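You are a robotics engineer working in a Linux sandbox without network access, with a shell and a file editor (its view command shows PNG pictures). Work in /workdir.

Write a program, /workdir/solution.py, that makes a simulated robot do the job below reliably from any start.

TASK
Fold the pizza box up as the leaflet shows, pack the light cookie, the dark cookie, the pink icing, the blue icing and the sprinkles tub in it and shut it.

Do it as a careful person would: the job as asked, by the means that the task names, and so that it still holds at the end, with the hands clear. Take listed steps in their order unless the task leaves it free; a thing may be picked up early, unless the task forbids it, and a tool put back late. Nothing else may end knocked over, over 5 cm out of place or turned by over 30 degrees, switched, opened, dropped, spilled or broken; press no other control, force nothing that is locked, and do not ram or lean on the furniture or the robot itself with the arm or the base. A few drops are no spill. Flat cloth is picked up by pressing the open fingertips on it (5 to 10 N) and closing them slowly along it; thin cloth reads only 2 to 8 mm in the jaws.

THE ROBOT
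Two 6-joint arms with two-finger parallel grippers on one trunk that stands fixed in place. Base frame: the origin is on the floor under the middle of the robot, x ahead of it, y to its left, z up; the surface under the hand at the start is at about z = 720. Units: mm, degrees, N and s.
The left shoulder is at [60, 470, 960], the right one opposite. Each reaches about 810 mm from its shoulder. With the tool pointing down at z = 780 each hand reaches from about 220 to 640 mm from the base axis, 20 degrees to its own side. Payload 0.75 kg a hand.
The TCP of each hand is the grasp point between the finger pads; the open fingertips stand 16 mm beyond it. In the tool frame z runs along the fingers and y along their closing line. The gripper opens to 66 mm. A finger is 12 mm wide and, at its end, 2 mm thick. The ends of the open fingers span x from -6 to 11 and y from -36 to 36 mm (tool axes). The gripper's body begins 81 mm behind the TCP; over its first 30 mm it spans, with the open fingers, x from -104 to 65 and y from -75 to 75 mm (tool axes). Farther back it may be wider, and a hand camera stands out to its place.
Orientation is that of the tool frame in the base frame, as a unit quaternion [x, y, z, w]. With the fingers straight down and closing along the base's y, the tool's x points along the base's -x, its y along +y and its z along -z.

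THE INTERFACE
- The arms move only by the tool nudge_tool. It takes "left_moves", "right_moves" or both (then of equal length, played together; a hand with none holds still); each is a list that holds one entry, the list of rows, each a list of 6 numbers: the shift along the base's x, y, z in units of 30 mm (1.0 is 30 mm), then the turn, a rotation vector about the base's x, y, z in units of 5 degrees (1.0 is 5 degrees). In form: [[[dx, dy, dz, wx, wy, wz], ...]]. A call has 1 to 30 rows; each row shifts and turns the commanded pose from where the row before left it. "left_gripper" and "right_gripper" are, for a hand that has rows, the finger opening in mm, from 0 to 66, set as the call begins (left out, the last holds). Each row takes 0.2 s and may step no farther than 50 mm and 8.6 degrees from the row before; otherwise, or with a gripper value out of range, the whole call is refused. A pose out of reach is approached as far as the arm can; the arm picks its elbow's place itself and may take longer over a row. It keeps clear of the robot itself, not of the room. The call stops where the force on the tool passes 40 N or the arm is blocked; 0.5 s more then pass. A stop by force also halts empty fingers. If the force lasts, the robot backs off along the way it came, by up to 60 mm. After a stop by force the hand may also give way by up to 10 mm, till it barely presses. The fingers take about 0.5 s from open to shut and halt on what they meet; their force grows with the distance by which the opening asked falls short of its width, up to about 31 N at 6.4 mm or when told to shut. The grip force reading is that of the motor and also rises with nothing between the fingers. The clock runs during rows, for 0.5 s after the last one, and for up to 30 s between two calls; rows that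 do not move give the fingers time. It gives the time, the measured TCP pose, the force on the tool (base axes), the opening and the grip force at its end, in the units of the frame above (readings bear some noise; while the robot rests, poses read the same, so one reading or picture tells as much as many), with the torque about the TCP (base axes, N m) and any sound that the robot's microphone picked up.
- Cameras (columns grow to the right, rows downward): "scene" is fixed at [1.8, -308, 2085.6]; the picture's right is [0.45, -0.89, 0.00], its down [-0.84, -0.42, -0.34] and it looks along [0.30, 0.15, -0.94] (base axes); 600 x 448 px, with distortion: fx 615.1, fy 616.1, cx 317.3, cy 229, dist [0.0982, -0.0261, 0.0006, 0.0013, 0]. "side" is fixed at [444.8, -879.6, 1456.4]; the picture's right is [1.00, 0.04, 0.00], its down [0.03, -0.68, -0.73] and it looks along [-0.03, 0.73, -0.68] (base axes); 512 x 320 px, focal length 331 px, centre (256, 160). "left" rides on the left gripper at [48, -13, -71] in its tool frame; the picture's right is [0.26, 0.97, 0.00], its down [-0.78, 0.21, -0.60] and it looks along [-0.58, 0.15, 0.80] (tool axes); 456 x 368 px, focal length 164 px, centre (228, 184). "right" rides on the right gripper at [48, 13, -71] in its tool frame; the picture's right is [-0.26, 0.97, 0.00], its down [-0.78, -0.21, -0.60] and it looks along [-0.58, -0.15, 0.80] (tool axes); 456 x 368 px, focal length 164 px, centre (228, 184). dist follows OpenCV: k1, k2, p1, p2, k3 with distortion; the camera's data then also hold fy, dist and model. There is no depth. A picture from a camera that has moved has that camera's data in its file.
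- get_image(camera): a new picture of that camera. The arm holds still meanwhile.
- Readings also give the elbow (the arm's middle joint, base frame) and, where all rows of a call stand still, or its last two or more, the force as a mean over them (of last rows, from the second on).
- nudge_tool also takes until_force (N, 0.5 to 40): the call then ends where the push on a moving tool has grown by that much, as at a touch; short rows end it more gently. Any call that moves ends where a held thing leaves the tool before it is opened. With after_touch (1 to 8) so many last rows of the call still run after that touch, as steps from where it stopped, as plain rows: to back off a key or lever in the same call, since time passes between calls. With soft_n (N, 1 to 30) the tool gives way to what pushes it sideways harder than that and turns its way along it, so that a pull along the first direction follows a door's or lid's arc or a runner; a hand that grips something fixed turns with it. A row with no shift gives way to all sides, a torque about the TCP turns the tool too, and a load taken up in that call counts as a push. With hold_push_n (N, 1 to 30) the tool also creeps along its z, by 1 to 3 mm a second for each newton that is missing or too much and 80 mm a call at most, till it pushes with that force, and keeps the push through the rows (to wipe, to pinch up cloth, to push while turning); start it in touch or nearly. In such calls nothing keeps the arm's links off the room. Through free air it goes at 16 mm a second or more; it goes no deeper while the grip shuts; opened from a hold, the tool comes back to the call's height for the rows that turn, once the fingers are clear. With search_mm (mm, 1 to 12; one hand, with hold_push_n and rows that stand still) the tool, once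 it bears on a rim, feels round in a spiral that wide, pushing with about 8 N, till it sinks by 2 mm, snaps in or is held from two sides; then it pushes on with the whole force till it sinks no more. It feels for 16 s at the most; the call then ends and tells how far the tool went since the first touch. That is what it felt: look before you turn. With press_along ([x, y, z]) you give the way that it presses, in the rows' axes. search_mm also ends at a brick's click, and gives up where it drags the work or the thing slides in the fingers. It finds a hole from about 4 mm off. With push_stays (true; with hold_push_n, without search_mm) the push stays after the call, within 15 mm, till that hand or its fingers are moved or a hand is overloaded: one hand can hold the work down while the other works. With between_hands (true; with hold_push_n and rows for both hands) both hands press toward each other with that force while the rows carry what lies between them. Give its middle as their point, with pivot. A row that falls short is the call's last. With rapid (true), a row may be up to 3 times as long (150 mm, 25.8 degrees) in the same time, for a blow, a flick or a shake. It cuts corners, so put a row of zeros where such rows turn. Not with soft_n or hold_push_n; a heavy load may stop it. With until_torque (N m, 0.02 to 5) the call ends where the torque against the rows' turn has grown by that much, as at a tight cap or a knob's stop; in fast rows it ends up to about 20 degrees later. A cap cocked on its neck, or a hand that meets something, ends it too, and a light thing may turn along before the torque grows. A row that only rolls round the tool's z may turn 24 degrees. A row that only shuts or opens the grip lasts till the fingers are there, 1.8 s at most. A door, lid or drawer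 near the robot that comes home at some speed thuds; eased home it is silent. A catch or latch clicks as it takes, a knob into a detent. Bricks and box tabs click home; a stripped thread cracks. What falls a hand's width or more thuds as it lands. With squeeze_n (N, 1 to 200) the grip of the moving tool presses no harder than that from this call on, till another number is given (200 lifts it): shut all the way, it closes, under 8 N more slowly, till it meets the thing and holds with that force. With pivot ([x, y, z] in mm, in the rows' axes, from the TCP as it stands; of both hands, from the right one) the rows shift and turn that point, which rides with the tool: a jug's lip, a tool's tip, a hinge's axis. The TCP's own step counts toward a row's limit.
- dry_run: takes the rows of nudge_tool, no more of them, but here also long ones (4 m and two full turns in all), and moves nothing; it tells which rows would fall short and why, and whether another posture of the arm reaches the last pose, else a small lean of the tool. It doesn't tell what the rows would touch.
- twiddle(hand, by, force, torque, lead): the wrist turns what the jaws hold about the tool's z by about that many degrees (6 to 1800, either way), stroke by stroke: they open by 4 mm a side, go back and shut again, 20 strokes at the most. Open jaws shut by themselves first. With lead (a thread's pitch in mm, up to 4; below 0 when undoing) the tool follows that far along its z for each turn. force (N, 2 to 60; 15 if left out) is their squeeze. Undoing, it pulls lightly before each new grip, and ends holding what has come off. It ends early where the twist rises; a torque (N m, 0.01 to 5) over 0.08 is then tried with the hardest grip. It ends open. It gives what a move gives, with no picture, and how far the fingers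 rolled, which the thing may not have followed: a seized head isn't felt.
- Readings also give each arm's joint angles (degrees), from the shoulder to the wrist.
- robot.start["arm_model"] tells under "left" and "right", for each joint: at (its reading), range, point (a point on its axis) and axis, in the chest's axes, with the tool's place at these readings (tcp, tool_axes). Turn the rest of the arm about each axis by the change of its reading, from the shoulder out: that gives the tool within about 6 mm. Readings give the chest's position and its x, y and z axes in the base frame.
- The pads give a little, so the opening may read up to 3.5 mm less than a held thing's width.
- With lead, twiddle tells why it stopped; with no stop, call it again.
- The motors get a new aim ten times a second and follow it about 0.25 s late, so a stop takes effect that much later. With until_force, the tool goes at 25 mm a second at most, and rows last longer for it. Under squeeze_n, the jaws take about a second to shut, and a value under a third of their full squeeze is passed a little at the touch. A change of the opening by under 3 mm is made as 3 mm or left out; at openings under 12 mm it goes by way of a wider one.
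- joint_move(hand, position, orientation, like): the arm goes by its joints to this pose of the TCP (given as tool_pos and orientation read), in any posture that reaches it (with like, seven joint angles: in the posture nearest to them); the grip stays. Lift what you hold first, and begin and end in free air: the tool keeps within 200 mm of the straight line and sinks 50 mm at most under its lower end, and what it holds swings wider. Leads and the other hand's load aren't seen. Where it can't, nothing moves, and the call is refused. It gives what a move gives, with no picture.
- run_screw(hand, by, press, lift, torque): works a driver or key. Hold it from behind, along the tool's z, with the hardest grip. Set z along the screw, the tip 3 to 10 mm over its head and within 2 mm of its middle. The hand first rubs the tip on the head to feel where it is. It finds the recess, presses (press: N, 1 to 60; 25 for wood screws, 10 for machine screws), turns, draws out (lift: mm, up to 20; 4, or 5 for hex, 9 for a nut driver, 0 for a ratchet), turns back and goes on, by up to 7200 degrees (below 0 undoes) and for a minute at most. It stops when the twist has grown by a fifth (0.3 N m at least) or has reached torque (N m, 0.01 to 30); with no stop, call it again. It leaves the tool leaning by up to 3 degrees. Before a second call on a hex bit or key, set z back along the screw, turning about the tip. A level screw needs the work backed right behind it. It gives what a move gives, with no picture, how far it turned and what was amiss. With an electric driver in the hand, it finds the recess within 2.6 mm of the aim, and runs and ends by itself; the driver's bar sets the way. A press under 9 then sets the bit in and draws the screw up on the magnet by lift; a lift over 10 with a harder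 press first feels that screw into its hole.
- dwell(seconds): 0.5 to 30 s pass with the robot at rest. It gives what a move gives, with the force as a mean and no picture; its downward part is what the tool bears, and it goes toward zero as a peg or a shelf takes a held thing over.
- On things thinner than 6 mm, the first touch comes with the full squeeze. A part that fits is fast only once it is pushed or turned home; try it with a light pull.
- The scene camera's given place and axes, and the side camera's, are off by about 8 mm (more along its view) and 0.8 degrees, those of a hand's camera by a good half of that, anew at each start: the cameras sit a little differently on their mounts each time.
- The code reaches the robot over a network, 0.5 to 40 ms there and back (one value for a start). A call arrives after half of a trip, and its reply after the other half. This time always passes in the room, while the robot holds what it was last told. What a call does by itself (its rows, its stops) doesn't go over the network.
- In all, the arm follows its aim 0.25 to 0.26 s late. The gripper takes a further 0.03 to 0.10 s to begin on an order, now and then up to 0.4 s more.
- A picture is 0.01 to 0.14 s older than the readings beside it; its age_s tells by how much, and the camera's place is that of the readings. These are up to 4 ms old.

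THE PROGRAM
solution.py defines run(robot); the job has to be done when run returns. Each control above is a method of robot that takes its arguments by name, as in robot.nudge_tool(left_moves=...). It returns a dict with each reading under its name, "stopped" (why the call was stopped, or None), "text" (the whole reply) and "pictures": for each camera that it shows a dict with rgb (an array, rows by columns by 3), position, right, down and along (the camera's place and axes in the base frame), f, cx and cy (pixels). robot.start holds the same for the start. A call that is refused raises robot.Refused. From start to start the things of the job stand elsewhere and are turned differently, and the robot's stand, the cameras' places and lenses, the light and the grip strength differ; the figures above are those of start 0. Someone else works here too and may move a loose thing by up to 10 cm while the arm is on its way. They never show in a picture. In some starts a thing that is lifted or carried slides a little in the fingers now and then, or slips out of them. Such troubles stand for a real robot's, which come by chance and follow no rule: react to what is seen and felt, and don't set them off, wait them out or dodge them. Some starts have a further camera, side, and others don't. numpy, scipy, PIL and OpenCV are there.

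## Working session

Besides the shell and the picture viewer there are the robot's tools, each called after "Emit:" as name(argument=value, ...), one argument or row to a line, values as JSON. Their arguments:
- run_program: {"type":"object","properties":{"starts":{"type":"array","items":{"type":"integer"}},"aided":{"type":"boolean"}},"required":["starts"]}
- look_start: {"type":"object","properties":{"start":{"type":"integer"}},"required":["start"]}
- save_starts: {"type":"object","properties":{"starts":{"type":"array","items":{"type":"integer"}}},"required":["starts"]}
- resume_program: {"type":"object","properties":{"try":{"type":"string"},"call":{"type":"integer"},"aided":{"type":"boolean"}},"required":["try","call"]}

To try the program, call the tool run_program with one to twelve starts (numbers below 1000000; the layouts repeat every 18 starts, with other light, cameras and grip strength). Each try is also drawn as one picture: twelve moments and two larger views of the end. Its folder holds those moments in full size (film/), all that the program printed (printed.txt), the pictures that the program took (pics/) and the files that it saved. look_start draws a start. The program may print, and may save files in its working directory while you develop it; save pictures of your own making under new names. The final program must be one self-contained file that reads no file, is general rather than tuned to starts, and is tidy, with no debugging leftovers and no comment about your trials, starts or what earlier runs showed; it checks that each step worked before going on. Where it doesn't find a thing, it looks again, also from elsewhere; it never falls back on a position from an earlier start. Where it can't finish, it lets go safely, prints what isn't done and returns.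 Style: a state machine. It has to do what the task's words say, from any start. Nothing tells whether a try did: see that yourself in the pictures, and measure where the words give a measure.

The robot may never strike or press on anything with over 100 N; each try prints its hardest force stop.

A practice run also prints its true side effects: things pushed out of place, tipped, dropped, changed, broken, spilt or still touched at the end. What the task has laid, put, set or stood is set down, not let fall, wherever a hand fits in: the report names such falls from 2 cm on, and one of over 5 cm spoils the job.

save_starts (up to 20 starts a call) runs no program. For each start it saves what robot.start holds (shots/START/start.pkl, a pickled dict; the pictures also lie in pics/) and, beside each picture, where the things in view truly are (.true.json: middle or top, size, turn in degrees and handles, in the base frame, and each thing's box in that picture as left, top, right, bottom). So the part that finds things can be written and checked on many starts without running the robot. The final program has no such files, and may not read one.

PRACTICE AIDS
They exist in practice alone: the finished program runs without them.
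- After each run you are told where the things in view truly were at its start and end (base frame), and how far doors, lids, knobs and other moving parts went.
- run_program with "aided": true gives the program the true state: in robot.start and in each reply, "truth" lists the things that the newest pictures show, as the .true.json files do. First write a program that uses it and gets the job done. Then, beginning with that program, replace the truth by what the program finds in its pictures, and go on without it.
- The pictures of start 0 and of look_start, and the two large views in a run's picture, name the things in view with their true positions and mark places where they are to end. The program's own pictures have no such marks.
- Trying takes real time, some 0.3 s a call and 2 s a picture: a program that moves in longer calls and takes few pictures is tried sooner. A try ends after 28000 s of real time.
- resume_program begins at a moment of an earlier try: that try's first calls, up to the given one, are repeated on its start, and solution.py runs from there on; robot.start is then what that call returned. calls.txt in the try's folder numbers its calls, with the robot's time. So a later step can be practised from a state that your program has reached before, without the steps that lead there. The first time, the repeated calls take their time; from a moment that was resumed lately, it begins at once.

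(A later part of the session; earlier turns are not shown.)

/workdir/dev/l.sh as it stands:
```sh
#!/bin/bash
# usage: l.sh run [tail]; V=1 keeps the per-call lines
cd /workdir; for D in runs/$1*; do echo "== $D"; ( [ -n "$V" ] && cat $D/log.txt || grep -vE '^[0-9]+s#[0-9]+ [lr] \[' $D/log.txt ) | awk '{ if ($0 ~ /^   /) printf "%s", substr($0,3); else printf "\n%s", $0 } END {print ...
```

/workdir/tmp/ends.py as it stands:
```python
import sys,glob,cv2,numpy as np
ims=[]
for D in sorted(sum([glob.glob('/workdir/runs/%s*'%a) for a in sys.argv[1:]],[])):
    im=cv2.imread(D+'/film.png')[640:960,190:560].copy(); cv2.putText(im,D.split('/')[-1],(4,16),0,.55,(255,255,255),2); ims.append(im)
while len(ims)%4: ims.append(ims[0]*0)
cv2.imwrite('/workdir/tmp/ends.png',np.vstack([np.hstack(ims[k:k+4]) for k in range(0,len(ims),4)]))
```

Emit:
run_program(
  starts=[126,127,128,129,130,131,132,133,134,135,136,142],
  aided=true,
)

```text
start 126: the program ran to its end; ended at 675 s after 251 calls; force stops 0; side effects: kit box on the floor; picture: runs/100_start126/film.png
truly, at the start (base frame, mm): pizza box middle [364.0, -161.0, 721.0], turned 161.0 degrees; light cookie middle [333.0, 193.0, 732.0], turned -90.0 degrees; pizza box inside top [363.0, -163.0, 723.0], turned 161.0 degrees; dark cookie middle [345.0, 117.0, 732.0], turned -70.0 degrees; pink icing middle [420.0, 193.0, 735.0], turned -90.0 degrees; blue icing middle [430.0, 117.0, 735.0], turned -90.0 degrees; sprinkles tub middle [503.0, 155.0, 735.0], turned -90.0 degrees; pizza box right side middle [255.0, -124.0, 721.0], turned to 0.0 degrees (shut 90.0, open 0.0); pizza box front wall middle [403.0, -47.0, 721.0], turned to -0.0 degrees (shut 90.0, open 0.0); pizza box right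 front ear middle [294.0, -8.0, 721.0], turned to -0.0 degrees (shut 90.0, open 0.0); pizza box wall top middle [412.0, -21.0, 721.0], turned to -0.0 degrees (shut 90.0, open 0.0); pizza box inner wall middle [420.0, 4.0, 721.0], turned to 0.0 degrees (shut 90.0, open 0.0); pizza box left side middle [474.0, -199.0, 721.0], turned to 0.0 degrees (shut 90.0, open 0.0); pizza box back wall middle [325.0, -276.0, 721.0], turned to -0.0 degrees (shut 90.0, open 0.0); pizza box right back ear middle [216.0, -238.0, 721.0], turned to 0.0 degrees (shut 90.0, open 0.0); pizza box left front ear middle [513.0, -83.0, 721.0], turned to -0.0 degrees (shut 90.0, open 0.0)
truly, at the end (base frame, mm): pizza box middle [-249.0, -746.0, 8.0], turned -108.0 degrees; light cookie middle [333.0, 193.0, 732.0], turned -90.0 degrees; dark cookie middle [345.0, 117.0, 732.0], turned -70.0 degrees; pink icing middle [420.0, 193.0, 735.0], turned -90.0 degrees; blue icing middle [430.0, 117.0, 735.0], turned -90.0 degrees; sprinkles tub middle [503.0, 155.0, 735.0], turned -90.0 degrees; teal party tray middle [415.0, 155.0, 725.0], turned -90.0 degrees; lighting board middle [585.0, 665.0, 767.0], turned -180.0 degrees
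truly, parts that move: pizza box right side turns from 90 (shut) to 0 (open) degrees: 0 at the start, 0 to 45.1 on the way, 14.6 at the end; pizza box front wall turns from 90 (shut) to 0 (open) degrees: -0 at the start, -4 to 0.8 on the way, 0 at the end; pizza box right front ear turns from 90 (shut) to 0 (open) degrees: -0 at the start, -7.8 to -0 on the way, -7.8 at the end; pizza box wall top turns from 90 (shut) to 0 (open) degrees: -0 at the start, -0 to 1.4 on the way, 1.2 at the end; pizza box inner wall turns from 90 (shut) to 0 (open) degrees: 0 at the start, 0 to 1.3 on the way, 1.2 at the end; pizza box left side turns from 90 (shut) to 0 (open) degrees: 0 at the start, 0 to 0.1 on the way, 0.1 at the end; pizza box back wall turns from 90 (shut) to 0 (open) degrees: -0 at the start, -0.1 to 0.9 on the way, 0.9 at the end; pizza box right back ear turns from 90 (shut) to 0 (open) degrees: 0 at the start, 0 to 0 on the way, 0 at the end

start 127: the program ran to its end; ended at 1505 s after 866 calls; force stops 0; side effects: none; picture: runs/100_start127/film.png
truly, at the start (base frame, mm): pizza box middle [375.0, -152.0, 721.0], turned 146.0 degrees; light cookie middle [335.0, 212.0, 732.0], turned -92.0 degrees; pizza box inside top [374.0, -153.0, 723.0], turned 146.0 degrees; dark cookie middle [344.0, 136.0, 732.0], turned -72.0 degrees; pink icing middle [421.0, 209.0, 735.0], turned -92.0 degrees; blue icing middle [429.0, 133.0, 735.0], turned -92.0 degrees; sprinkles tub middle [503.0, 168.0, 735.0], turned -92.0 degrees; pizza box right side middle [280.0, -86.0, 721.0], turned to 0.0 degrees (shut 90.0, open 0.0); pizza box front wall middle [444.0, -52.0, 721.0], turned to -0.0 degrees (shut 90.0, open 0.0); pizza box right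 front ear middle [349.0, 15.0, 721.0], turned to 0.0 degrees (shut 90.0, open 0.0); pizza box back wall middle [307.0, -251.0, 721.0], turned to -0.0 degrees (shut 90.0, open 0.0); pizza box right back ear middle [212.0, -186.0, 721.0], turned to 0.0 degrees (shut 90.0, open 0.0); teal party tray middle [415.0, 171.0, 725.0], turned -92.0 degrees; pizza box wall top middle [459.0, -29.0, 721.0], turned to -0.0 degrees (shut 90.0, open 0.0); pizza box left side middle [471.0, -217.0, 721.0], turned to -0.0 degrees (shut 90.0, open 0.0); pizza box inner wall middle [474.0, -7.0, 721.0], turned to -0.0 degrees (shut 90.0, open 0.0)
truly, at the end (base frame, mm): pizza box middle [372.0, -141.0, 721.0], turned -177.0 degrees; light cookie middle [338.0, -180.0, 731.0], turned -155.0 degrees; pizza box inside top [372.0, -142.0, 723.0], turned -177.0 degrees; dark cookie middle [332.0, -99.0, 731.0], turned 13.0 degrees; pink icing middle [423.0, -196.0, 734.0], turned -166.0 degrees; blue icing middle [397.0, -139.0, 734.0], turned -138.0 degrees; sprinkles tub middle [419.0, -98.0, 734.0], turned -123.0 degrees; teal party tray middle [419.0, 169.0, 725.0], turned -92.0 degrees; pizza box wall top middle [368.0, -47.0, 770.0], turned to 82.5 degrees (shut 90.0, open 0.0)
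truly, parts that move: pizza box right side turns from 90 (shut) to 0 (open) degrees: 0 at the start, 0 to 145.5 on the way, 90.6 at the end; pizza box front wall turns from 90 (shut) to 0 (open) degrees: -0 at the start, -4.2 to 90.6 on the way, 89.5 at the end; pizza box right front ear turns from 90 (shut) to 0 (open) degrees: 0 at the start, -21.6 to 152.1 on the way, 89.6 at the end; pizza box back wall turns from 90 (shut) to 0 (open) degrees: -0 at the start, -2.1 to 90.5 on the way, 87.5 at the end; pizza box right back ear turns from 90 (shut) to 0 (open) degrees: 0 at the start, -22 to 150.9 on the way, 89.5 at the end; pizza box wall top turns from 90 (shut) to 0 (open) degrees: -0 at the start, -0 to 97.9 on the way, 82.5 at the end; pizza box left side turns from 90 (shut) to 0 (open) degrees: -0 at the start, -0 to 145 on the way, 90.1 at the end; pizza box inner wall turns from 90 (shut) to 0 (open) degrees: -0 at the start, -0 to 108.5 on the way, 96.5 at the end

start 128: the program ran to its end; ended at 1549 s after 915 calls; force stops 0; side effects: none; picture: runs/100_start128/film.png
truly, at the start (base frame, mm): pizza box middle [408.0, -250.0, 721.0], turned 148.0 degrees; light cookie middle [328.0, 92.0, 732.0], turned -86.0 degrees; pizza box inside top [407.0, -251.0, 723.0], turned 148.0 degrees; dark cookie middle [345.0, 17.0, 732.0], turned -66.0 degrees; pink icing middle [415.0, 98.0, 735.0], turned -86.0 degrees; blue icing middle [430.0, 22.0, 735.0], turned -86.0 degrees; sprinkles tub middle [500.0, 65.0, 735.0], turned -86.0 degrees; pizza box right front ear middle [374.0, -85.0, 721.0], turned to -0.0 degrees (shut 90.0, open 0.0); pizza box right side middle [310.0, -189.0, 721.0], turned to 0.0 degrees (shut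 90.0, open 0.0); pizza box front wall middle [472.0, -147.0, 721.0], turned to -0.0 degrees (shut 90.0, open 0.0); pizza box wall top middle [486.0, -124.0, 721.0], turned to -0.0 degrees (shut 90.0, open 0.0); pizza box inner wall middle [500.0, -101.0, 721.0], turned to 0.0 degrees (shut 90.0, open 0.0); teal party tray middle [412.0, 59.0, 725.0], turned -86.0 degrees; pizza box left front ear middle [571.0, -207.0, 721.0], turned to -0.0 degrees (shut 90.0, open 0.0); pizza box left side middle [506.0, -311.0, 721.0], turned to 0.0 degrees (shut 90.0, open 0.0); pizza box right back ear middle [246.0, -291.0, 721.0], turned to 0.0 degrees (shut 90.0, open 0.0)
truly, at the end (base frame, mm): pizza box middle [375.0, -154.0, 721.0], turned -177.0 degrees; light cookie middle [342.0, -193.0, 731.0], turned -40.0 degrees; pizza box inside top [375.0, -156.0, 723.0], turned -177.0 degrees; dark cookie middle [335.0, -117.0, 731.0], turned -5.0 degrees; pink icing middle [428.0, -203.0, 734.0], turned -176.0 degrees; blue icing middle [407.0, -153.0, 734.0], turned -176.0 degrees; sprinkles tub middle [418.0, -101.0, 734.0], turned -132.0 degrees; teal party tray middle [417.0, 63.0, 725.0], turned -87.0 degrees; lighting board middle [585.0, 565.0, 767.0], turned -180.0 degrees
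truly, parts that move: pizza box right front ear turns from 90 (shut) to 0 (open) degrees: -0 at the start, -21.4 to 151.8 on the way, 89.6 at the end; pizza box right side turns from 90 (shut) to 0 (open) degrees: 0 at the start, 0 to 145.4 on the way, 89.7 at the end; pizza box front wall turns from 90 (shut) to 0 (open) degrees: -0 at the start, -4.3 to 90.6 on the way, 89.5 at the end; pizza box wall top turns from 90 (shut) to 0 (open) degrees: -0 at the start, -0 to 97.7 on the way, 82 at the end; pizza box inner wall turns from 90 (shut) to 0 (open) degrees: 0 at the start, 0 to 108.2 on the way, 97.1 at the end; pizza box left front ear turns from 90 (shut) to 0 (open) degrees: -0 at the start, -18.6 to 152.3 on the way, 89.6 at the end; pizza box left side turns from 90 (shut) to 0 (open) degrees: 0 at the start, 0 to 144.4 on the way, 89.4 at the end; pizza box right back ear turns from 90 (shut) to 0 (open) degrees: 0 at the start, -21.8 to 150.3 on the way, 89.6 at the end

start 129: the program ran to its end; ended at 1587 s after 964 calls; force stops 0; side effects: none; picture: runs/100_start129/film.png
truly, at the start (base frame, mm): pizza box middle [413.0, -246.0, 721.0], turned 165.0 degrees; light cookie middle [524.0, 62.0, 732.0], turned 82.0 degrees; pizza box inside top [413.0, -248.0, 723.0], turned 165.0 degrees; dark cookie middle [523.0, 139.0, 732.0], turned 102.0 degrees; pink icing middle [438.0, 74.0, 735.0], turned 82.0 degrees; blue icing middle [438.0, 151.0, 735.0], turned 82.0 degrees; sprinkles tub middle [361.0, 124.0, 735.0], turned 82.0 degrees; teal party tray middle [448.0, 111.0, 725.0], turned 82.0 degrees; pizza box right side middle [301.0, -217.0, 721.0], turned to 0.0 degrees (shut 90.0, open 0.0); pizza box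 front wall middle [444.0, -129.0, 721.0], turned to -0.0 degrees (shut 90.0, open 0.0); pizza box right front ear middle [332.0, -98.0, 721.0], turned to -0.0 degrees (shut 90.0, open 0.0); pizza box wall top middle [451.0, -103.0, 721.0], turned to -0.0 degrees (shut 90.0, open 0.0); pizza box inner wall middle [458.0, -77.0, 721.0], turned to 0.0 degrees (shut 90.0, open 0.0); pizza box left side middle [525.0, -275.0, 721.0], turned to 0.0 degrees (shut 90.0, open 0.0); pizza box left front ear middle [556.0, -157.0, 721.0], turned to -0.0 degrees (shut 90.0, open 0.0); pizza box back wall middle [383.0, -363.0, 721.0], turned to -0.0 degrees (shut 90.0, open 0.0)
truly, at the end (base frame, mm): pizza box middle [370.0, -148.0, 721.0], turned -178.0 degrees; light cookie middle [336.0, -194.0, 731.0], turned 112.0 degrees; pizza box inside top [370.0, -150.0, 723.0], turned -178.0 degrees; dark cookie middle [334.0, -121.0, 731.0], turned -17.0 degrees; pink icing middle [421.0, -206.0, 734.0], turned -9.0 degrees; blue icing middle [402.0, -153.0, 734.0], turned 38.0 degrees; sprinkles tub middle [414.0, -107.0, 734.0], turned 111.0 degrees; teal party tray middle [453.0, 111.0, 725.0], turned 82.0 degrees; lighting board middle [535.0, 615.0, 767.0], turned -180.0 degrees; pizza box wall top middle [367.0, -55.0, 770.0], turned to 84.5 degrees (shut 90.0, open 0.0)
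truly, parts that move: pizza box right side turns from 90 (shut) to 0 (open) degrees: 0 at the start, 0 to 144.4 on the way, 89.6 at the end; pizza box front wall turns from 90 (shut) to 0 (open) degrees: -0 at the start, -3.7 to 90.6 on the way, 89.4 at the end; pizza box right front ear turns from 90 (shut) to 0 (open) degrees: -0 at the start, -18.6 to 152 on the way, 89.6 at the end; pizza box wall top turns from 90 (shut) to 0 (open) degrees: -0 at the start, -0 to 97.9 on the way, 84.5 at the end; pizza box inner wall turns from 90 (shut) to 0 (open) degrees: 0 at the start, 0 to 105.5 on the way, 94.6 at the end; pizza box left side turns from 90 (shut) to 0 (open) degrees: 0 at the start, 0 to 145.6 on the way, 89.6 at the end; pizza box left front ear turns from 90 (shut) to 0 (open) degrees: -0 at the start, -21.7 to 152 on the way, 89.6 at the end; pizza box back wall turns from 90 (shut) to 0 (open) degrees: -0 at the start, -2.2 to 91 on the way, 87.5 at the end

start 130: the program ran to its end; ended at 1545 s after 891 calls; force stops 0; side effects: none; picture: runs/100_start130/film.png
truly, at the start (base frame, mm): pizza box middle [411.0, -230.0, 721.0], turned 166.0 degrees; light cookie middle [283.0, 139.0, 732.0], turned -94.0 degrees; pizza box inside top [411.0, -231.0, 723.0], turned 166.0 degrees; dark cookie middle [290.0, 62.0, 732.0], turned -74.0 degrees; pink icing middle [369.0, 133.0, 735.0], turned -94.0 degrees; blue icing middle [375.0, 57.0, 735.0], turned -94.0 degrees; sprinkles tub middle [450.0, 90.0, 735.0], turned -94.0 degrees; pizza box right front ear middle [329.0, -83.0, 721.0], turned to -0.0 degrees (shut 90.0, open 0.0); pizza box right side middle [299.0, -202.0, 721.0], turned to 0.0 degrees (shut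 90.0, open 0.0); pizza box front wall middle [440.0, -113.0, 721.0], turned to -0.0 degrees (shut 90.0, open 0.0); pizza box wall top middle [447.0, -86.0, 721.0], turned to -0.0 degrees (shut 90.0, open 0.0); pizza box inner wall middle [453.0, -60.0, 721.0], turned to 0.0 degrees (shut 90.0, open 0.0); teal party tray middle [362.0, 96.0, 725.0], turned -94.0 degrees; pizza box left front ear middle [553.0, -139.0, 721.0], turned to -0.0 degrees (shut 90.0, open 0.0); pizza box right back ear middle [270.0, -318.0, 721.0], turned to 0.0 degrees (shut 90.0, open 0.0); pizza box left side middle [523.0, -258.0, 721.0], turned to 0.0 degrees (shut 90.0, open 0.0)
truly, at the end (base frame, mm): pizza box middle [368.0, -146.0, 721.0], turned -176.0 degrees; light cookie middle [336.0, -190.0, 731.0], turned -78.0 degrees; pizza box inside top [368.0, -148.0, 723.0], turned -176.0 degrees; dark cookie middle [330.0, -113.0, 731.0], turned 2.0 degrees; pink icing middle [420.0, -197.0, 734.0], turned 177.0 degrees; blue icing middle [399.0, -148.0, 734.0], turned 177.0 degrees; sprinkles tub middle [411.0, -95.0, 734.0], turned -124.0 degrees; teal party tray middle [365.0, 100.0, 725.0], turned -94.0 degrees; lighting board middle [535.0, 615.0, 767.0], turned -180.0 degrees; pizza box wall top middle [361.0, -53.0, 770.0], turned to 85.5 degrees (shut 90.0, open 0.0)
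truly, parts that move: pizza box right front ear turns from 90 (shut) to 0 (open) degrees: -0 at the start, -20.5 to 151.8 on the way, 89.6 at the end; pizza box right side turns from 90 (shut) to 0 (open) degrees: 0 at the start, 0 to 145.1 on the way, 90.3 at the end; pizza box front wall turns from 90 (shut) to 0 (open) degrees: -0 at the start, -3.8 to 90.6 on the way, 89.4 at the end; pizza box wall top turns from 90 (shut) to 0 (open) degrees: -0 at the start, -0 to 98.1 on the way, 85.5 at the end; pizza box inner wall turns from 90 (shut) to 0 (open) degrees: 0 at the start, 0 to 109.2 on the way, 93.6 at the end; pizza box left front ear turns from 90 (shut) to 0 (open) degrees: -0 at the start, -21 to 149.4 on the way, 89.6 at the end; pizza box right back ear turns from 90 (shut) to 0 (open) degrees: 0 at the start, -20.9 to 151.1 on the way, 89.6 at the end; pizza box left side turns from 90 (shut) to 0 (open) degrees: 0 at the start, 0 to 145.3 on the way, 89.5 at the end

start 131: the program ran to its end; ended at 1766 s after 1080 calls; force stops 0; side effects: none; picture: runs/100_start131/film.png
truly, at the start (base frame, mm): pizza box middle [317.0, -240.0, 721.0], turned -147.0 degrees; light cookie middle [415.0, 145.0, 732.0], turned -109.0 degrees; pizza box inside top [318.0, -241.0, 723.0], turned -147.0 degrees; dark cookie middle [402.0, 69.0, 732.0], turned -89.0 degrees; pink icing middle [497.0, 118.0, 735.0], turned -109.0 degrees; blue icing middle [483.0, 42.0, 735.0], turned -109.0 degrees; sprinkles tub middle [564.0, 55.0, 735.0], turned -109.0 degrees; pizza box left side middle [414.0, -177.0, 721.0], turned to 0.0 degrees (shut 90.0, open 0.0); pizza box left front ear middle [348.0, -74.0, 721.0], turned to -0.0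 degrees (shut 90.0, open 0.0); pizza box front wall middle [252.0, -138.0, 721.0], turned to -0.0 degrees (shut 90.0, open 0.0); pizza box left back ear middle [479.0, -279.0, 721.0], turned to 0.0 degrees (shut 90.0, open 0.0); pizza box wall top middle [237.0, -115.0, 721.0], turned to -0.0 degrees (shut 90.0, open 0.0); pizza box back wall middle [382.0, -341.0, 721.0], turned to -0.0 degrees (shut 90.0, open 0.0); pizza box inner wall middle [223.0, -92.0, 721.0], turned to 0.0 degrees (shut 90.0, open 0.0); pizza box right side middle [219.0, -302.0, 721.0], turned to 0.0 degrees (shut 90.0, open 0.0); teal party tray middle [480.0, 83.0, 725.0], turned -109.0 degrees
truly, at the end (base frame, mm): pizza box middle [376.0, -157.0, 721.0], turned -176.0 degrees; light cookie middle [343.0, -199.0, 731.0], turned 69.0 degrees; pizza box inside top [376.0, -159.0, 723.0], turned -176.0 degrees; dark cookie middle [335.0, -121.0, 731.0], turned -14.0 degrees; pink icing middle [425.0, -208.0, 734.0], turned 145.0 degrees; blue icing middle [410.0, -151.0, 734.0], turned -81.0 degrees; sprinkles tub middle [387.0, -110.0, 734.0], turned -108.0 degrees; lighting board middle [535.0, 615.0, 767.0], turned -180.0 degrees; teal party tray middle [493.0, 88.0, 725.0], turned -111.0 degrees
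truly, parts that move: pizza box left side turns from 90 (shut) to 0 (open) degrees: 0 at the start, 0 to 145.1 on the way, 89.7 at the end; pizza box left front ear turns from 90 (shut) to 0 (open) degrees: -0 at the start, -20.5 to 152.1 on the way, 89.6 at the end; pizza box front wall turns from 90 (shut) to 0 (open) degrees: -0 at the start, -4 to 90.7 on the way, 89.5 at the end; pizza box left back ear turns from 90 (shut) to 0 (open) degrees: 0 at the start, -20.9 to 151.7 on the way, 89.4 at the end; pizza box wall top turns from 90 (shut) to 0 (open) degrees: -0 at the start, -0 to 98.1 on the way, 82.3 at the end; pizza box back wall turns from 90 (shut) to 0 (open) degrees: -0 at the start, -2.2 to 90.6 on the way, 87.5 at the end; pizza box inner wall turns from 90 (shut) to 0 (open) degrees: 0 at the start, 0 to 106.2 on the way, 96.8 at the end; pizza box right side turns from 90 (shut) to 0 (open) degrees: 0 at the start, 0 to 144.5 on the way, 89.7 at the end

start 132: the program ran to its end; ended at 1582 s after 929 calls; force stops 0; side effects: none; picture: runs/100_start132/film.png
truly, at the start (base frame, mm): pizza box middle [516.0, -304.0, 721.0], turned -171.0 degrees; light cookie middle [567.0, 25.0, 732.0], turned 100.0 degrees; pizza box inside top [516.0, -306.0, 723.0], turned -171.0 degrees; dark cookie middle [543.0, 98.0, 732.0], turned 120.0 degrees; pink icing middle [481.0, 11.0, 735.0], turned 100.0 degrees; blue icing middle [459.0, 84.0, 735.0], turned 100.0 degrees; sprinkles tub middle [393.0, 35.0, 735.0], turned 100.0 degrees; pizza box right side middle [402.0, -323.0, 721.0], turned to 0.0 degrees (shut 90.0, open 0.0); pizza box right front ear middle [382.0, -202.0, 721.0], turned to -0.0 degrees (shut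 90.0, open 0.0); pizza box front wall middle [496.0, -185.0, 721.0], turned to -0.0 degrees (shut 90.0, open 0.0); pizza box right back ear middle [421.0, -441.0, 721.0], turned to 0.0 degrees (shut 90.0, open 0.0); pizza box wall top middle [491.0, -158.0, 721.0], turned to -0.0 degrees (shut 90.0, open 0.0); pizza box inner wall middle [487.0, -131.0, 721.0], turned to 0.0 degrees (shut 90.0, open 0.0); teal party tray middle [480.0, 49.0, 725.0], turned 100.0 degrees; pizza box back wall middle [535.0, -423.0, 721.0], turned to -0.0 degrees (shut 90.0, open 0.0); pizza box left side middle [630.0, -285.0, 721.0], turned to 0.0 degrees (shut 90.0, open 0.0)
truly, at the end (base frame, mm): pizza box middle [371.0, -166.0, 721.0], turned -176.0 degrees; light cookie middle [340.0, -208.0, 731.0], turned 90.0 degrees; pizza box inside top [372.0, -167.0, 723.0], turned -176.0 degrees; dark cookie middle [333.0, -133.0, 731.0], turned 16.0 degrees; pink icing middle [425.0, -217.0, 734.0], turned 11.0 degrees; blue icing middle [403.0, -161.0, 734.0], turned 116.0 degrees; sprinkles tub middle [414.0, -112.0, 734.0], turned 128.0 degrees; lighting board middle [585.0, 565.0, 767.0], turned -180.0 degrees; teal party tray middle [484.0, 52.0, 725.0], turned 99.0 degrees
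truly, parts that move: pizza box right side turns from 90 (shut) to 0 (open) degrees: 0 at the start, -0.1 to 144.6 on the way, 90.3 at the end; pizza box right front ear turns from 90 (shut) to 0 (open) degrees: -0 at the start, -19.4 to 152.1 on the way, 89.6 at the end; pizza box front wall turns from 90 (shut) to 0 (open) degrees: -0 at the start, -3.6 to 90.6 on the way, 89.4 at the end; pizza box right back ear turns from 90 (shut) to 0 (open) degrees: 0 at the start, -19.8 to 150.5 on the way, 89.4 at the end; pizza box wall top turns from 90 (shut) to 0 (open) degrees: -0 at the start, -0 to 98.4 on the way, 89.2 at the end; pizza box inner wall turns from 90 (shut) to 0 (open) degrees: 0 at the start, 0 to 103.8 on the way, 89.9 at the end; pizza box back wall turns from 90 (shut) to 0 (open) degrees: -0 at the start, -2.2 to 90.5 on the way, 87.5 at the end; pizza box left side turns from 90 (shut) to 0 (open) degrees: 0 at the start, 0 to 145 on the way, 89.6 at the end

start 133: the program ran to its end; ended at 1507 s after 869 calls; force stops 0; side effects: none; picture: runs/100_start133/film.png
truly, at the start (base frame, mm): pizza box middle [494.0, -320.0, 721.0], turned -154.0 degrees; light cookie middle [333.0, 93.0, 732.0], turned -90.0 degrees; pizza box inside top [495.0, -322.0, 723.0], turned -154.0 degrees; dark cookie middle [345.0, 17.0, 732.0], turned -70.0 degrees; pink icing middle [420.0, 93.0, 735.0], turned -90.0 degrees; blue icing middle [430.0, 17.0, 735.0], turned -90.0 degrees; sprinkles tub middle [503.0, 55.0, 735.0], turned -90.0 degrees; pizza box right side middle [390.0, -371.0, 721.0], turned to 0.0 degrees (shut 90.0, open 0.0); pizza box back wall middle [547.0, -429.0, 721.0], turned to -0.0 degrees (shut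 90.0, open 0.0); pizza box right back ear middle [442.0, -479.0, 721.0], turned to 0.0 degrees (shut 90.0, open 0.0); pizza box front wall middle [442.0, -212.0, 721.0], turned to -0.0 degrees (shut 90.0, open 0.0); pizza box right front ear middle [337.0, -260.0, 721.0], turned to -0.0 degrees (shut 90.0, open 0.0); pizza box left side middle [598.0, -270.0, 721.0], turned to 0.0 degrees (shut 90.0, open 0.0); pizza box wall top middle [430.0, -187.0, 721.0], turned to -0.0 degrees (shut 90.0, open 0.0); pizza box left back ear middle [650.0, -379.0, 721.0], turned to 0.0 degrees (shut 90.0, open 0.0); pizza box inner wall middle [418.0, -163.0, 721.0], turned to 0.0 degrees (shut 90.0, open 0.0)
truly, at the end (base frame, mm): pizza box middle [373.0, -136.0, 721.0], turned -176.0 degrees; light cookie middle [341.0, -177.0, 731.0], turned -47.0 degrees; pizza box inside top [373.0, -138.0, 723.0], turned -176.0 degrees; dark cookie middle [335.0, -100.0, 731.0], turned -11.0 degrees; pink icing middle [430.0, -189.0, 734.0], turned 179.0 degrees; blue icing middle [406.0, -138.0, 734.0], turned -179.0 degrees; sprinkles tub middle [414.0, -81.0, 734.0], turned -45.0 degrees; lighting board middle [585.0, 565.0, 767.0], turned -180.0 degrees; teal party tray middle [417.0, 57.0, 725.0], turned -90.0 degrees; pizza box wall top middle [367.0, -43.0, 770.0], turned to 85.1 degrees (shut 90.0, open 0.0)
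truly, parts that move: pizza box right side turns from 90 (shut) to 0 (open) degrees: 0 at the start, 0 to 143.9 on the way, 89.7 at the end; pizza box back wall turns from 90 (shut) to 0 (open) degrees: -0 at the start, -2.3 to 90.5 on the way, 87.5 at the end; pizza box right back ear turns from 90 (shut) to 0 (open) degrees: 0 at the start, -17.7 to 151.8 on the way, 89.4 at the end; pizza box front wall turns from 90 (shut) to 0 (open) degrees: -0 at the start, -3.5 to 90.6 on the way, 89.4 at the end; pizza box right front ear turns from 90 (shut) to 0 (open) degrees: -0 at the start, -17.3 to 151.9 on the way, 89.6 at the end; pizza box left side turns from 90 (shut) to 0 (open) degrees: 0 at the start, 0 to 144.9 on the way, 89.6 at the end; pizza box wall top turns from 90 (shut) to 0 (open) degrees: -0 at the start, -0 to 97.8 on the way, 85.1 at the end; pizza box left back ear turns from 90 (shut) to 0 (open) degrees: 0 at the start, -20.5 to 151.1 on the way, 89.4 at the end

start 134: the program ran to its end; ended at 1470 s after 864 calls; force stops 0; side effects: none; picture: runs/100_start134/film.png
truly, at the start (base frame, mm): pizza box middle [401.0, -181.0, 721.0], turned 153.0 degrees; light cookie middle [287.0, 213.0, 732.0], turned -95.0 degrees; pizza box inside top [401.0, -183.0, 723.0], turned 153.0 degrees; dark cookie middle [292.0, 136.0, 732.0], turned -75.0 degrees; pink icing middle [373.0, 205.0, 735.0], turned -95.0 degrees; blue icing middle [376.0, 128.0, 735.0], turned -95.0 degrees; sprinkles tub middle [452.0, 159.0, 735.0], turned -95.0 degrees; teal party tray middle [365.0, 167.0, 725.0], turned -95.0 degrees; pizza box right side middle [298.0, -129.0, 721.0], turned to 0.0 degrees (shut 90.0, open 0.0);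 pizza box right front ear middle [354.0, -20.0, 721.0], turned to -0.0 degrees (shut 90.0, open 0.0); pizza box front wall middle [456.0, -74.0, 721.0], turned to -0.0 degrees (shut 90.0, open 0.0); pizza box wall top middle [469.0, -50.0, 721.0], turned to -0.0 degrees (shut 90.0, open 0.0); pizza box inner wall middle [481.0, -26.0, 721.0], turned to 0.0 degrees (shut 90.0, open 0.0); pizza box right back ear middle [244.0, -236.0, 721.0], turned to 0.0 degrees (shut 90.0, open 0.0); pizza box back wall middle [347.0, -289.0, 721.0], turned to -0.0 degrees (shut 90.0, open 0.0); pizza box left side middle [504.0, -234.0, 721.0], turned to 0.0 degrees (shut 90.0, open 0.0)
truly, at the end (base frame, mm): pizza box middle [371.0, -144.0, 721.0], turned -177.0 degrees; light cookie middle [337.0, -180.0, 731.0], turned -10.0 degrees; pizza box inside top [371.0, -146.0, 723.0], turned -177.0 degrees; dark cookie middle [332.0, -105.0, 731.0], turned -34.0 degrees; pink icing middle [422.0, -201.0, 734.0], turned -171.0 degrees; blue icing middle [400.0, -143.0, 734.0], turned -142.0 degrees; sprinkles tub middle [416.0, -100.0, 734.0], turned -157.0 degrees; teal party tray middle [369.0, 164.0, 725.0], turned -95.0 degrees; lighting board middle [535.0, 665.0, 767.0], turned -180.0 degrees; pizza box wall top middle [366.0, -51.0, 770.0], turned to 83.2 degrees (shut 90.0, open 0.0)
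truly, parts that move: pizza box right side turns from 90 (shut) to 0 (open) degrees: 0 at the start, 0 to 145.4 on the way, 89.4 at the end; pizza box right front ear turns from 90 (shut) to 0 (open) degrees: -0 at the start, -21.4 to 152.8 on the way, 89.6 at the end; pizza box front wall turns from 90 (shut) to 0 (open) degrees: -0 at the start, -3.5 to 90.6 on the way, 89.4 at the end; pizza box wall top turns from 90 (shut) to 0 (open) degrees: -0 at the start, -0 to 98.4 on the way, 83.2 at the end; pizza box inner wall turns from 90 (shut) to 0 (open) degrees: 0 at the start, 0 to 105.6 on the way, 95.9 at the end; pizza box right back ear turns from 90 (shut) to 0 (open) degrees: 0 at the start, -21.8 to 150 on the way, 89.5 at the end; pizza box back wall turns from 90 (shut) to 0 (open) degrees: -0 at the start, -2.1 to 90.5 on the way, 89.1 at the end; pizza box left side turns from 90 (shut) to 0 (open) degrees: 0 at the start, 0 to 145.2 on the way, 90 at the end

start 135: the program ran to its end; ended at 1533 s after 888 calls; force stops 0; side effects: none; picture: runs/100_start135/film.png
truly, at the start (base frame, mm): pizza box middle [454.0, -262.0, 721.0], turned 170.0 degrees; light cookie middle [283.0, 143.0, 732.0], turned -90.0 degrees; pizza box inside top [454.0, -263.0, 723.0], turned 170.0 degrees; dark cookie middle [295.0, 67.0, 732.0], turned -70.0 degrees; pink icing middle [370.0, 143.0, 735.0], turned -90.0 degrees; blue icing middle [380.0, 67.0, 735.0], turned -90.0 degrees; sprinkles tub middle [453.0, 105.0, 735.0], turned -90.0 degrees; teal party tray middle [365.0, 105.0, 725.0], turned -90.0 degrees; pizza box right front ear middle [362.0, -121.0, 721.0], turned to -0.0 degrees (shut 90.0, open 0.0); pizza box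 right side middle [340.0, -241.0, 721.0], turned to 0.0 degrees (shut 90.0, open 0.0); pizza box front wall middle [475.0, -143.0, 721.0], turned to -0.0 degrees (shut 90.0, open 0.0); pizza box wall top middle [480.0, -116.0, 721.0], turned to -0.0 degrees (shut 90.0, open 0.0); pizza box inner wall middle [485.0, -89.0, 721.0], turned to 0.0 degrees (shut 90.0, open 0.0); pizza box right back ear middle [319.0, -359.0, 721.0], turned to 0.0 degrees (shut 90.0, open 0.0); pizza box back wall middle [433.0, -380.0, 721.0], turned to -0.0 degrees (shut 90.0, open 0.0); pizza box left front ear middle [589.0, -161.0, 721.0], turned to -0.0 degrees (shut 90.0, open 0.0)
truly, at the end (base frame, mm): pizza box middle [376.0, -153.0, 721.0], turned -177.0 degrees; light cookie middle [342.0, -194.0, 731.0], turned -73.0 degrees; pizza box inside top [376.0, -154.0, 723.0], turned -177.0 degrees; dark cookie middle [337.0, -120.0, 731.0], turned -40.0 degrees; pink icing middle [430.0, -204.0, 734.0], turned 180.0 degrees; blue icing middle [409.0, -154.0, 734.0], turned -180.0 degrees; sprinkles tub middle [421.0, -102.0, 734.0], turned 149.0 degrees; teal party tray middle [368.0, 112.0, 725.0], turned -91.0 degrees; lighting board middle [535.0, 615.0, 767.0], turned -180.0 degrees
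truly, parts that move: pizza box right front ear turns from 90 (shut) to 0 (open) degrees: -0 at the start, -19.4 to 152.2 on the way, 89.6 at the end; pizza box right side turns from 90 (shut) to 0 (open) degrees: 0 at the start, 0 to 144.7 on the way, 89.6 at the end; pizza box front wall turns from 90 (shut) to 0 (open) degrees: -0 at the start, -4.5 to 90.6 on the way, 89.4 at the end; pizza box wall top turns from 90 (shut) to 0 (open) degrees: -0 at the start, -0 to 97.8 on the way, 87.5 at the end; pizza box inner wall turns from 90 (shut) to 0 (open) degrees: 0 at the start, 0 to 105.3 on the way, 91.7 at the end; pizza box right back ear turns from 90 (shut) to 0 (open) degrees: 0 at the start, -19.8 to 151 on the way, 89.4 at the end; pizza box back wall turns from 90 (shut) to 0 (open) degrees: -0 at the start, -2.2 to 90.5 on the way, 87.5 at the end; pizza box left front ear turns from 90 (shut) to 0 (open) degrees: -0 at the start, -21.8 to 151.1 on the way, 89.6 at the end

start 136: the program ran to its end; ended at 1590 s after 915 calls; force stops 0; side effects: none; picture: runs/100_start136/film.png
truly, at the start (base frame, mm): pizza box middle [393.0, -168.0, 721.0], turned -165.0 degrees; light cookie middle [464.0, 98.0, 732.0], turned 88.0 degrees; pizza box inside top [394.0, -170.0, 723.0], turned -165.0 degrees; dark cookie middle [454.0, 174.0, 732.0], turned 108.0 degrees; pink icing middle [377.0, 101.0, 735.0], turned 88.0 degrees; blue icing middle [369.0, 177.0, 735.0], turned 88.0 degrees; sprinkles tub middle [295.0, 142.0, 735.0], turned 88.0 degrees; pizza box front wall middle [363.0, -51.0, 721.0], turned to -0.0 degrees (shut 90.0, open 0.0); pizza box wall top middle [356.0, -25.0, 721.0], turned to -0.0 degrees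 (shut 90.0, open 0.0); pizza box right front ear middle [251.0, -79.0, 721.0], turned to -0.0 degrees (shut 90.0, open 0.0); pizza box inner wall middle [349.0, 1.0, 721.0], turned to 0.0 degrees (shut 90.0, open 0.0); pizza box right side middle [281.0, -197.0, 721.0], turned to 0.0 degrees (shut 90.0, open 0.0); pizza box left front ear middle [474.0, -21.0, 721.0], turned to -0.0 degrees (shut 90.0, open 0.0); pizza box left side middle [505.0, -139.0, 721.0], turned to 0.0 degrees (shut 90.0, open 0.0); teal party tray middle [383.0, 139.0, 725.0], turned 88.0 degrees; pizza box back wall middle [423.0, -285.0, 721.0], turned to -0.0 degrees (shut 90.0, open 0.0)
truly, at the end (base frame, mm): pizza box middle [378.0, -146.0, 721.0], turned -177.0 degrees; light cookie middle [347.0, -190.0, 731.0], turned 11.0 degrees; pizza box inside top [378.0, -147.0, 723.0], turned -177.0 degrees; dark cookie middle [341.0, -118.0, 731.0], turned 30.0 degrees; pink icing middle [430.0, -201.0, 734.0], turned 25.0 degrees; blue icing middle [413.0, -151.0, 734.0], turned 24.0 degrees; sprinkles tub middle [425.0, -104.0, 734.0], turned 145.0 degrees; teal party tray middle [386.0, 137.0, 725.0], turned 88.0 degrees; lighting board middle [535.0, 665.0, 767.0], turned -180.0 degrees
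truly, parts that move: pizza box front wall turns from 90 (shut) to 0 (open) degrees: -0 at the start, -3.4 to 90.6 on the way, 89.5 at the end; pizza box wall top turns from 90 (shut) to 0 (open) degrees: -0 at the start, -0 to 97.8 on the way, 81.5 at the end; pizza box right front ear turns from 90 (shut) to 0 (open) degrees: -0 at the start, -19.9 to 151.9 on the way, 89.6 at the end; pizza box inner wall turns from 90 (shut) to 0 (open) degrees: 0 at the start, 0 to 105.8 on the way, 97.5 at the end; pizza box right side turns from 90 (shut) to 0 (open) degrees: 0 at the start, 0 to 144.8 on the way, 89.4 at the end; pizza box left front ear turns from 90 (shut) to 0 (open) degrees: -0 at the start, -18.6 to 152.6 on the way, 89.6 at the end; pizza box left side turns from 90 (shut) to 0 (open) degrees: 0 at the start, -0.1 to 144.4 on the way, 90 at the end; pizza box back wall turns from 90 (shut) to 0 (open) degrees: -0 at the start, -2.2 to 90.5 on the way, 89.6 at the end

start 142: the program ran to its end; ended at 1591 s after 927 calls; force stops 0; side effects: none; picture: runs/100_start142/film.png
truly, at the start (base frame, mm): pizza box middle [308.0, -262.0, 721.0], turned 158.0 degrees; light cookie middle [281.0, 150.0, 732.0], turned -94.0 degrees; pizza box inside top [307.0, -264.0, 723.0], turned 158.0 degrees; dark cookie middle [288.0, 73.0, 732.0], turned -74.0 degrees; pink icing middle [368.0, 144.0, 735.0], turned -94.0 degrees; blue icing middle [372.0, 67.0, 735.0], turned -94.0 degrees; sprinkles tub middle [448.0, 100.0, 735.0], turned -94.0 degrees; teal party tray middle [360.0, 106.0, 725.0], turned -94.0 degrees; pizza box front wall middle [352.0, -150.0, 721.0], turned to -0.0 degrees (shut 90.0, open 0.0); pizza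 box wall top middle [362.0, -125.0, 721.0], turned to -0.0 degrees (shut 90.0, open 0.0); pizza box left front ear middle [460.0, -191.0, 721.0], turned to -0.0 degrees (shut 90.0, open 0.0); pizza box inner wall middle [372.0, -100.0, 721.0], turned to -0.0 degrees (shut 90.0, open 0.0); pizza box left side middle [415.0, -305.0, 721.0], turned to 0.0 degrees (shut 90.0, open 0.0); pizza box right front ear middle [245.0, -106.0, 721.0], turned to -0.0 degrees (shut 90.0, open 0.0); pizza box right side middle [200.0, -220.0, 721.0], turned to 0.0 degrees (shut 90.0, open 0.0); pizza box back wall middle [263.0, -375.0, 721.0], turned to -0.0 degrees (shut 90.0, open 0.0)
truly, at the end (base frame, mm): pizza box middle [374.0, -150.0, 721.0], turned -176.0 degrees; light cookie middle [340.0, -191.0, 731.0], turned -80.0 degrees; pizza box inside top [374.0, -152.0, 723.0], turned -176.0 degrees; dark cookie middle [335.0, -116.0, 731.0], turned -57.0 degrees; pink icing middle [430.0, -202.0, 734.0], turned 174.0 degrees; blue icing middle [406.0, -147.0, 734.0], turned 180.0 degrees; sprinkles tub middle [413.0, -96.0, 734.0], turned -62.0 degrees; teal party tray middle [359.0, 107.0, 725.0], turned -94.0 degrees; lighting board middle [535.0, 615.0, 767.0], turned -180.0 degrees
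truly, parts that move: pizza box front wall turns from 90 (shut) to 0 (open) degrees: -0 at the start, -3.7 to 90.7 on the way, 89.4 at the end; pizza box wall top turns from 90 (shut) to 0 (open) degrees: -0 at the start, -0 to 97.9 on the way, 82.5 at the end; pizza box left front ear turns from 90 (shut) to 0 (open) degrees: -0 at the start, -18.9 to 148.4 on the way, 89.6 at the end; pizza box inner wall turns from 90 (shut) to 0 (open) degrees: -0 at the start, -0 to 111.8 on the way, 96.6 at the end; pizza box left side turns from 90 (shut) to 0 (open) degrees: 0 at the start, 0 to 144.5 on the way, 89.4 at the end; pizza box right front ear turns from 90 (shut) to 0 (open) degrees: -0 at the start, -16.3 to 151.7 on the way, 89.6 at the end; pizza box right side turns from 90 (shut) to 0 (open) degrees: 0 at the start, -0.1 to 142 on the way, 89.4 at the end; pizza box back wall turns from 90 (shut) to 0 (open) degrees: -0 at the start, -2.3 to 90.5 on the way, 89.7 at the end
```

```bash
cd /workdir && dev/l.sh 100_start126 | cut -c1-220; V=1 dev/l.sh 100_start126 200 | sed -n '/start_side/,$p' | head -60
```

```text
== runs/100_start126

#83 survey [366.7 -159.3 161.7] [2.7 2.1 0.4] longer 2.0 m[3 2 0]
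#85 move_box [405 -325 162]
#85 move_blank [405 -325 162] m[-27 58 3]
#95 move_box [405 -325 162]
#95 move_blank [405 -325 162] m[-9 25 1]
#105 start_side 1 m[-7 1 0] sN=16(-7)
#130 start_side 1
#144 STOP hand): the held thing left the tool; the commanded pose is now the measured
#144 heard: thud
sides: the right hand has lost its hold
#145 heard: thud
sides: the card is not to be seen as expected
Not done: sides, ears, front_wall, back_wall, wings, flap, packing, lid
#251 end sides cpu 1530
#105 start_side 1
#106 r [-122 362 233] e [-1 2 3] F [-3 0 -5] g 60.0 59.9 0.2 
#109 r [117 -116 7] e [2 2 -2] F [4 10 6] g 59.9 0.0 
#110 r [114 -121 10] e [-1 -3 2] F [1 4 -8] g 59.9 0.0 
#111 r [115 -120 10] e [0 -2 2] F [-5 -11 -7] g 59.9 0.1 
#112 r [115 -118 7] e [0 0 -1] F [-2 -2 5] g 59.9 0.0 
#113 r [114 -119 3] e [-1 -1 1] F [4 12 13] g 59.8 0.1 
#114 r [116 -124 2] e [1 -6 1] F [2 0 8] g 34.0 41.8 10.3 
#115 r [115 -123 1] e [1 -5 1] F [7 8 8] g 41.8 10.8 
#116 r [116 -123 1] e [1 -5 1] F [6 4 11] g 0.0 41.3 31.2 
#117 r [108 -121 19] e [0 -3 2] F [10 10 7] g 41.2 30.4 
#119 r [108 -122 22] e [0 -4 4] F [2 1 9] g 47.0 46.2 0.1 
#120 r [107 -120 18] e [-1 -2 0] F [8 8 5] g 26.0 26.2 0.4 
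#121 r [113 -120 10] e [-1 -2 5] F [-2 0 4] g 26.2 0.1 
#122 r [113 -121 58] e [-2 -3 1] F [2 2 -8] g 26.2 0.1 m[-7 1 0] sN=16(-7)
#130 start_side 1
#131 r [-133 360 230] e [-2 3 0] F [1 1 1] g 60.0 60.0 0.0 
#134 r [116 -117 6] e [1 1 -3] F [3 10 6] g 60.0 0.0 
#135 r [116 -120 10] e [1 -2 1] F [0 -2 -7] g 60.0 0.1 
#136 r [114 -119 8] e [-1 -1 -1] F [4 7 6] g 60.0 0.0 
#137 r [114 -119 9] e [-1 -1 1] F [-1 -2 -8] g 60.0 0.0 
#138 r [114 -119 3] e [-1 -1 1] F [4 10 11] g 59.9 0.1 
#139 r [116 -123 3] e [1 -5 2] F [5 9 8] g 34.0 39.0 9.7 
#140 r [116 -123 3] e [1 -5 2] F [5 8 8] g 47.0 46.7 0.0 
#141 r [115 -123 3] e [0 -5 2] F [4 8 10] g 26.0 38.5 33.2 
#142 r [115 -118 5] e [0 0 0] F [-5 -11 -8] g 38.4 32.9 
#143 r [112 -118 57] e [-2 0 1] F [2 3 -8] g 38.3 33.0 
#144 STOP hand): the held thing left the tool; the commanded pose is now the measured
#144 heard: thud
sides: the right hand has lost its hold
#145 heard: thud
sides: the card is not to be seen as expected
Not done: sides, ears, front_wall, back_wall, wings, flap, packing, lid
#251 end sides cpu 1530
```

View /workdir/runs/100_start126/film.png

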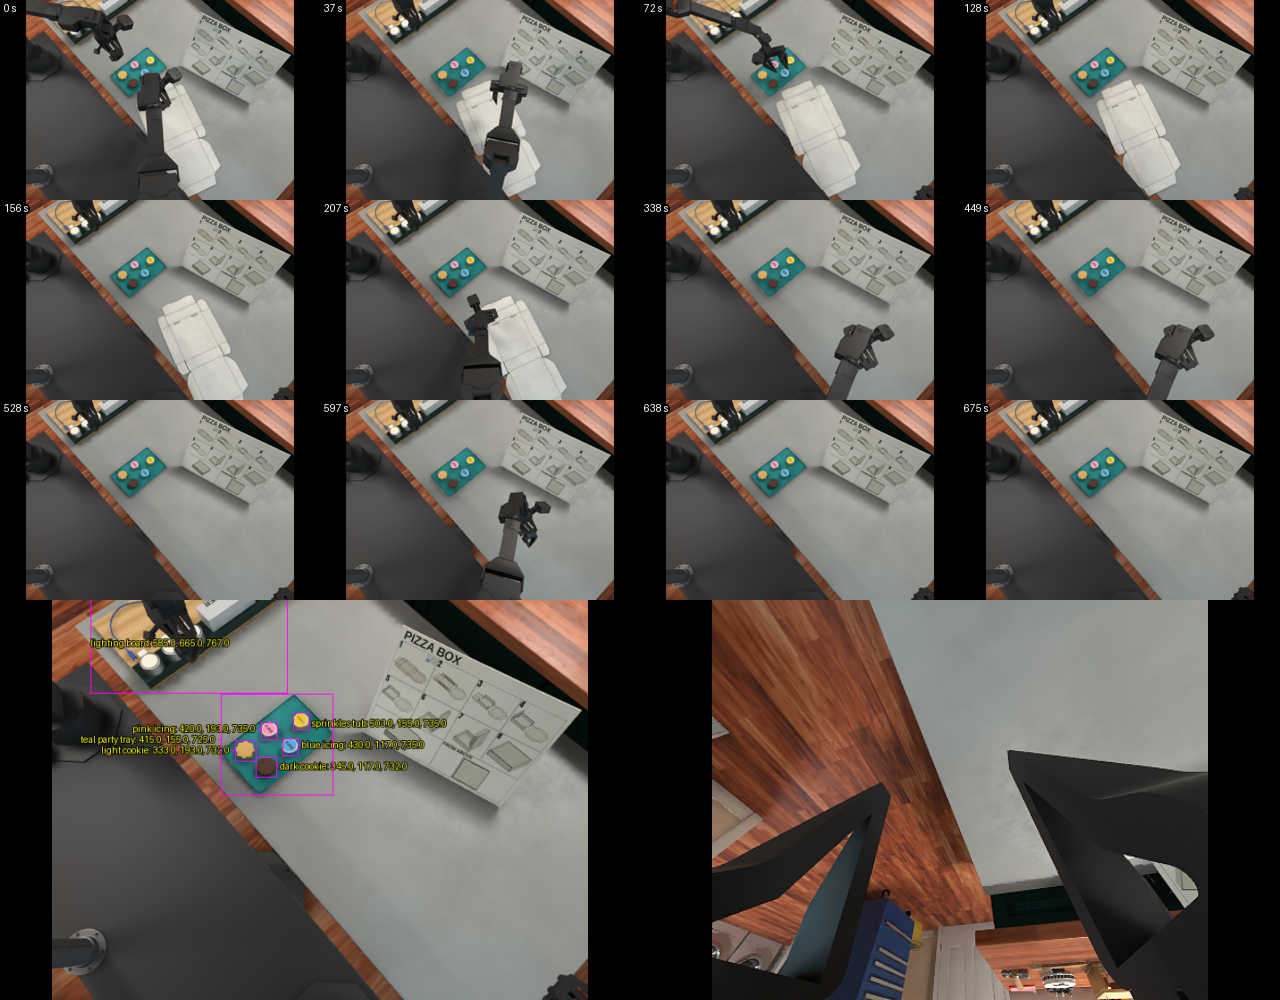

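```bash
cd /workdir && for s in 127 128 129 130 131 132 133 134 135 136 142; do echo "== $s"; grep -vE '^[0-9]+s#|^   ' runs/100_start$s/log.txt; grep -E 'STOP|thud' runs/100_start$s/log.txt | cut -c1-80; grep -E '^[0-9]+s#[0-9]+ [a-z_]+( |$)' runs/100_start$s/log.txt | grep -vE '^[0-9]+s#[0-9]+ [lr] ' | awk '{print $2}' | sort | uniq -c | awk '{printf "%s:%s ",$2,$1} END {print ""}'; tail -1 runs/100_start$s/log.txt; done; python3 tmp/ends.py 100
```

```text
== 127
879s#490 STOP 1 (right hand): the held thing left the tool; the commanded pose i
880s#491 STOP 1 (right hand): the held thing left the tool; the commanded pose i
end:1 fold_ear:4 fold_flap:1 fold_wing:2 level_ridge:1 lift_side:3 lock_front:1 move_blank:2 move_box:7 press_lid:1 raise_front:1 roll_front:1 shut_lid:1 stand_side:3 start_side:3 survey:1 tip_over:2 transfer:5 
1500s#866 end done cpu 267
== 128
sides: the right hand has lost its hold
198s#131 STOP 4 (right hand): the held thing left the tool; the commanded pose i
866s#493 STOP 1 (right hand): the held thing left the tool; the commanded pose i
end:1 fold_ear:4 fold_flap:1 fold_wing:2 level_ridge:1 lift_side:4 lock_front:1 move_blank:2 move_box:8 press_lid:1 raise_front:1 roll_front:1 shut_lid:1 stand_side:2 start_side:3 survey:1 tip_over:2 transfer:6 
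1545s#915 end done cpu 285
== 129
end:1 fold_ear:4 fold_flap:1 fold_wing:2 level_ridge:1 lift_side:4 lock_front:1 move_blank:2 move_box:7 press_lid:1 raise_front:1 roll_front:1 shut_lid:1 stand_side:2 start_side:2 survey:1 tip_over:2 transfer:8 
1583s#964 end done cpu 279
== 130
846s#467 STOP 1 (right hand): the held thing left the tool; the commanded pose i
848s#469 STOP 1 (right hand): the held thing left the tool; the commanded pose i
end:1 fold_ear:4 fold_flap:1 fold_wing:2 level_ridge:1 lift_side:4 lock_front:1 move_blank:1 move_box:7 press_lid:1 raise_front:1 roll_front:1 shut_lid:1 stand_side:2 start_side:2 survey:1 tip_over:2 transfer:6 
1540s#891 end done cpu 278
== 131
sides: the fingers missed the card
packing: the right hand has lost its hold
packing: a finger has met the dark cookie
938s#541 STOP 1 (right hand): the held thing left the tool; the commanded pose i
1337s#776 STOP 10 (right hand): the held thing left the tool; the commanded pose
end:1 fold_ear:4 fold_flap:1 fold_wing:2 level_ridge:1 lift_side:5 lock_front:1 move_blank:4 move_box:11 press_lid:1 raise_front:1 roll_front:1 shut_lid:1 stand_side:3 start_side:2 survey:1 tip_over:2 transfer:10 
1761s#1080 end done cpu 334
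== 132
end:1 fold_ear:4 fold_flap:1 fold_wing:2 level_ridge:1 lift_side:3 lock_front:1 move_blank:2 move_box:7 press_lid:1 raise_front:1 roll_front:1 shut_lid:1 stand_side:3 start_side:3 survey:1 tip_over:2 transfer:7 
1579s#929 end done cpu 276
== 133
857s#480 STOP 1 (right hand): the held thing left the tool; the commanded pose i
end:1 fold_ear:4 fold_flap:1 fold_wing:2 level_ridge:1 lift_side:4 lock_front:1 move_blank:2 move_box:8 press_lid:1 raise_front:1 roll_front:1 shut_lid:1 stand_side:2 start_side:2 survey:1 tip_over:2 transfer:5 
1503s#869 end done cpu 268
== 134
end:1 fold_ear:4 fold_flap:1 fold_wing:2 level_ridge:1 lift_side:3 lock_front:1 move_blank:2 move_box:7 press_lid:1 raise_front:1 roll_front:1 shut_lid:1 stand_side:2 start_side:3 survey:1 tip_over:2 transfer:5 
1466s#864 end done cpu 257
== 135
packing: the dark cookie has been moved
827s#468 STOP 1 (right hand): the held thing left the tool; the commanded pose i
829s#470 STOP 1 (right hand): the held thing left the tool; the commanded pose i
end:1 fold_ear:4 fold_flap:1 fold_wing:2 level_ridge:1 lift_side:4 lock_front:1 move_blank:2 move_box:7 press_lid:1 raise_front:1 roll_front:1 shut_lid:1 stand_side:2 start_side:2 survey:1 tip_over:2 transfer:7 
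1529s#888 end done cpu 284
== 136
961s#534 STOP 1 (right hand): the held thing left the tool; the commanded pose i
end:1 fold_ear:4 fold_flap:1 fold_wing:2 level_ridge:1 lift_side:5 lock_front:1 move_blank:4 move_box:9 press_lid:1 raise_front:1 roll_front:1 shut_lid:1 stand_side:3 start_side:3 survey:1 tip_over:2 transfer:5 
1586s#915 end done cpu 293
== 142
end:1 fold_ear:4 fold_flap:1 fold_wing:2 level_ridge:1 lift_side:4 lock_front:1 move_blank:1 move_box:7 press_lid:1 raise_front:1 roll_front:1 shut_lid:1 stand_side:4 start_side:3 survey:1 tip_over:2 transfer:5 
1587s#927 end done cpu 282
```

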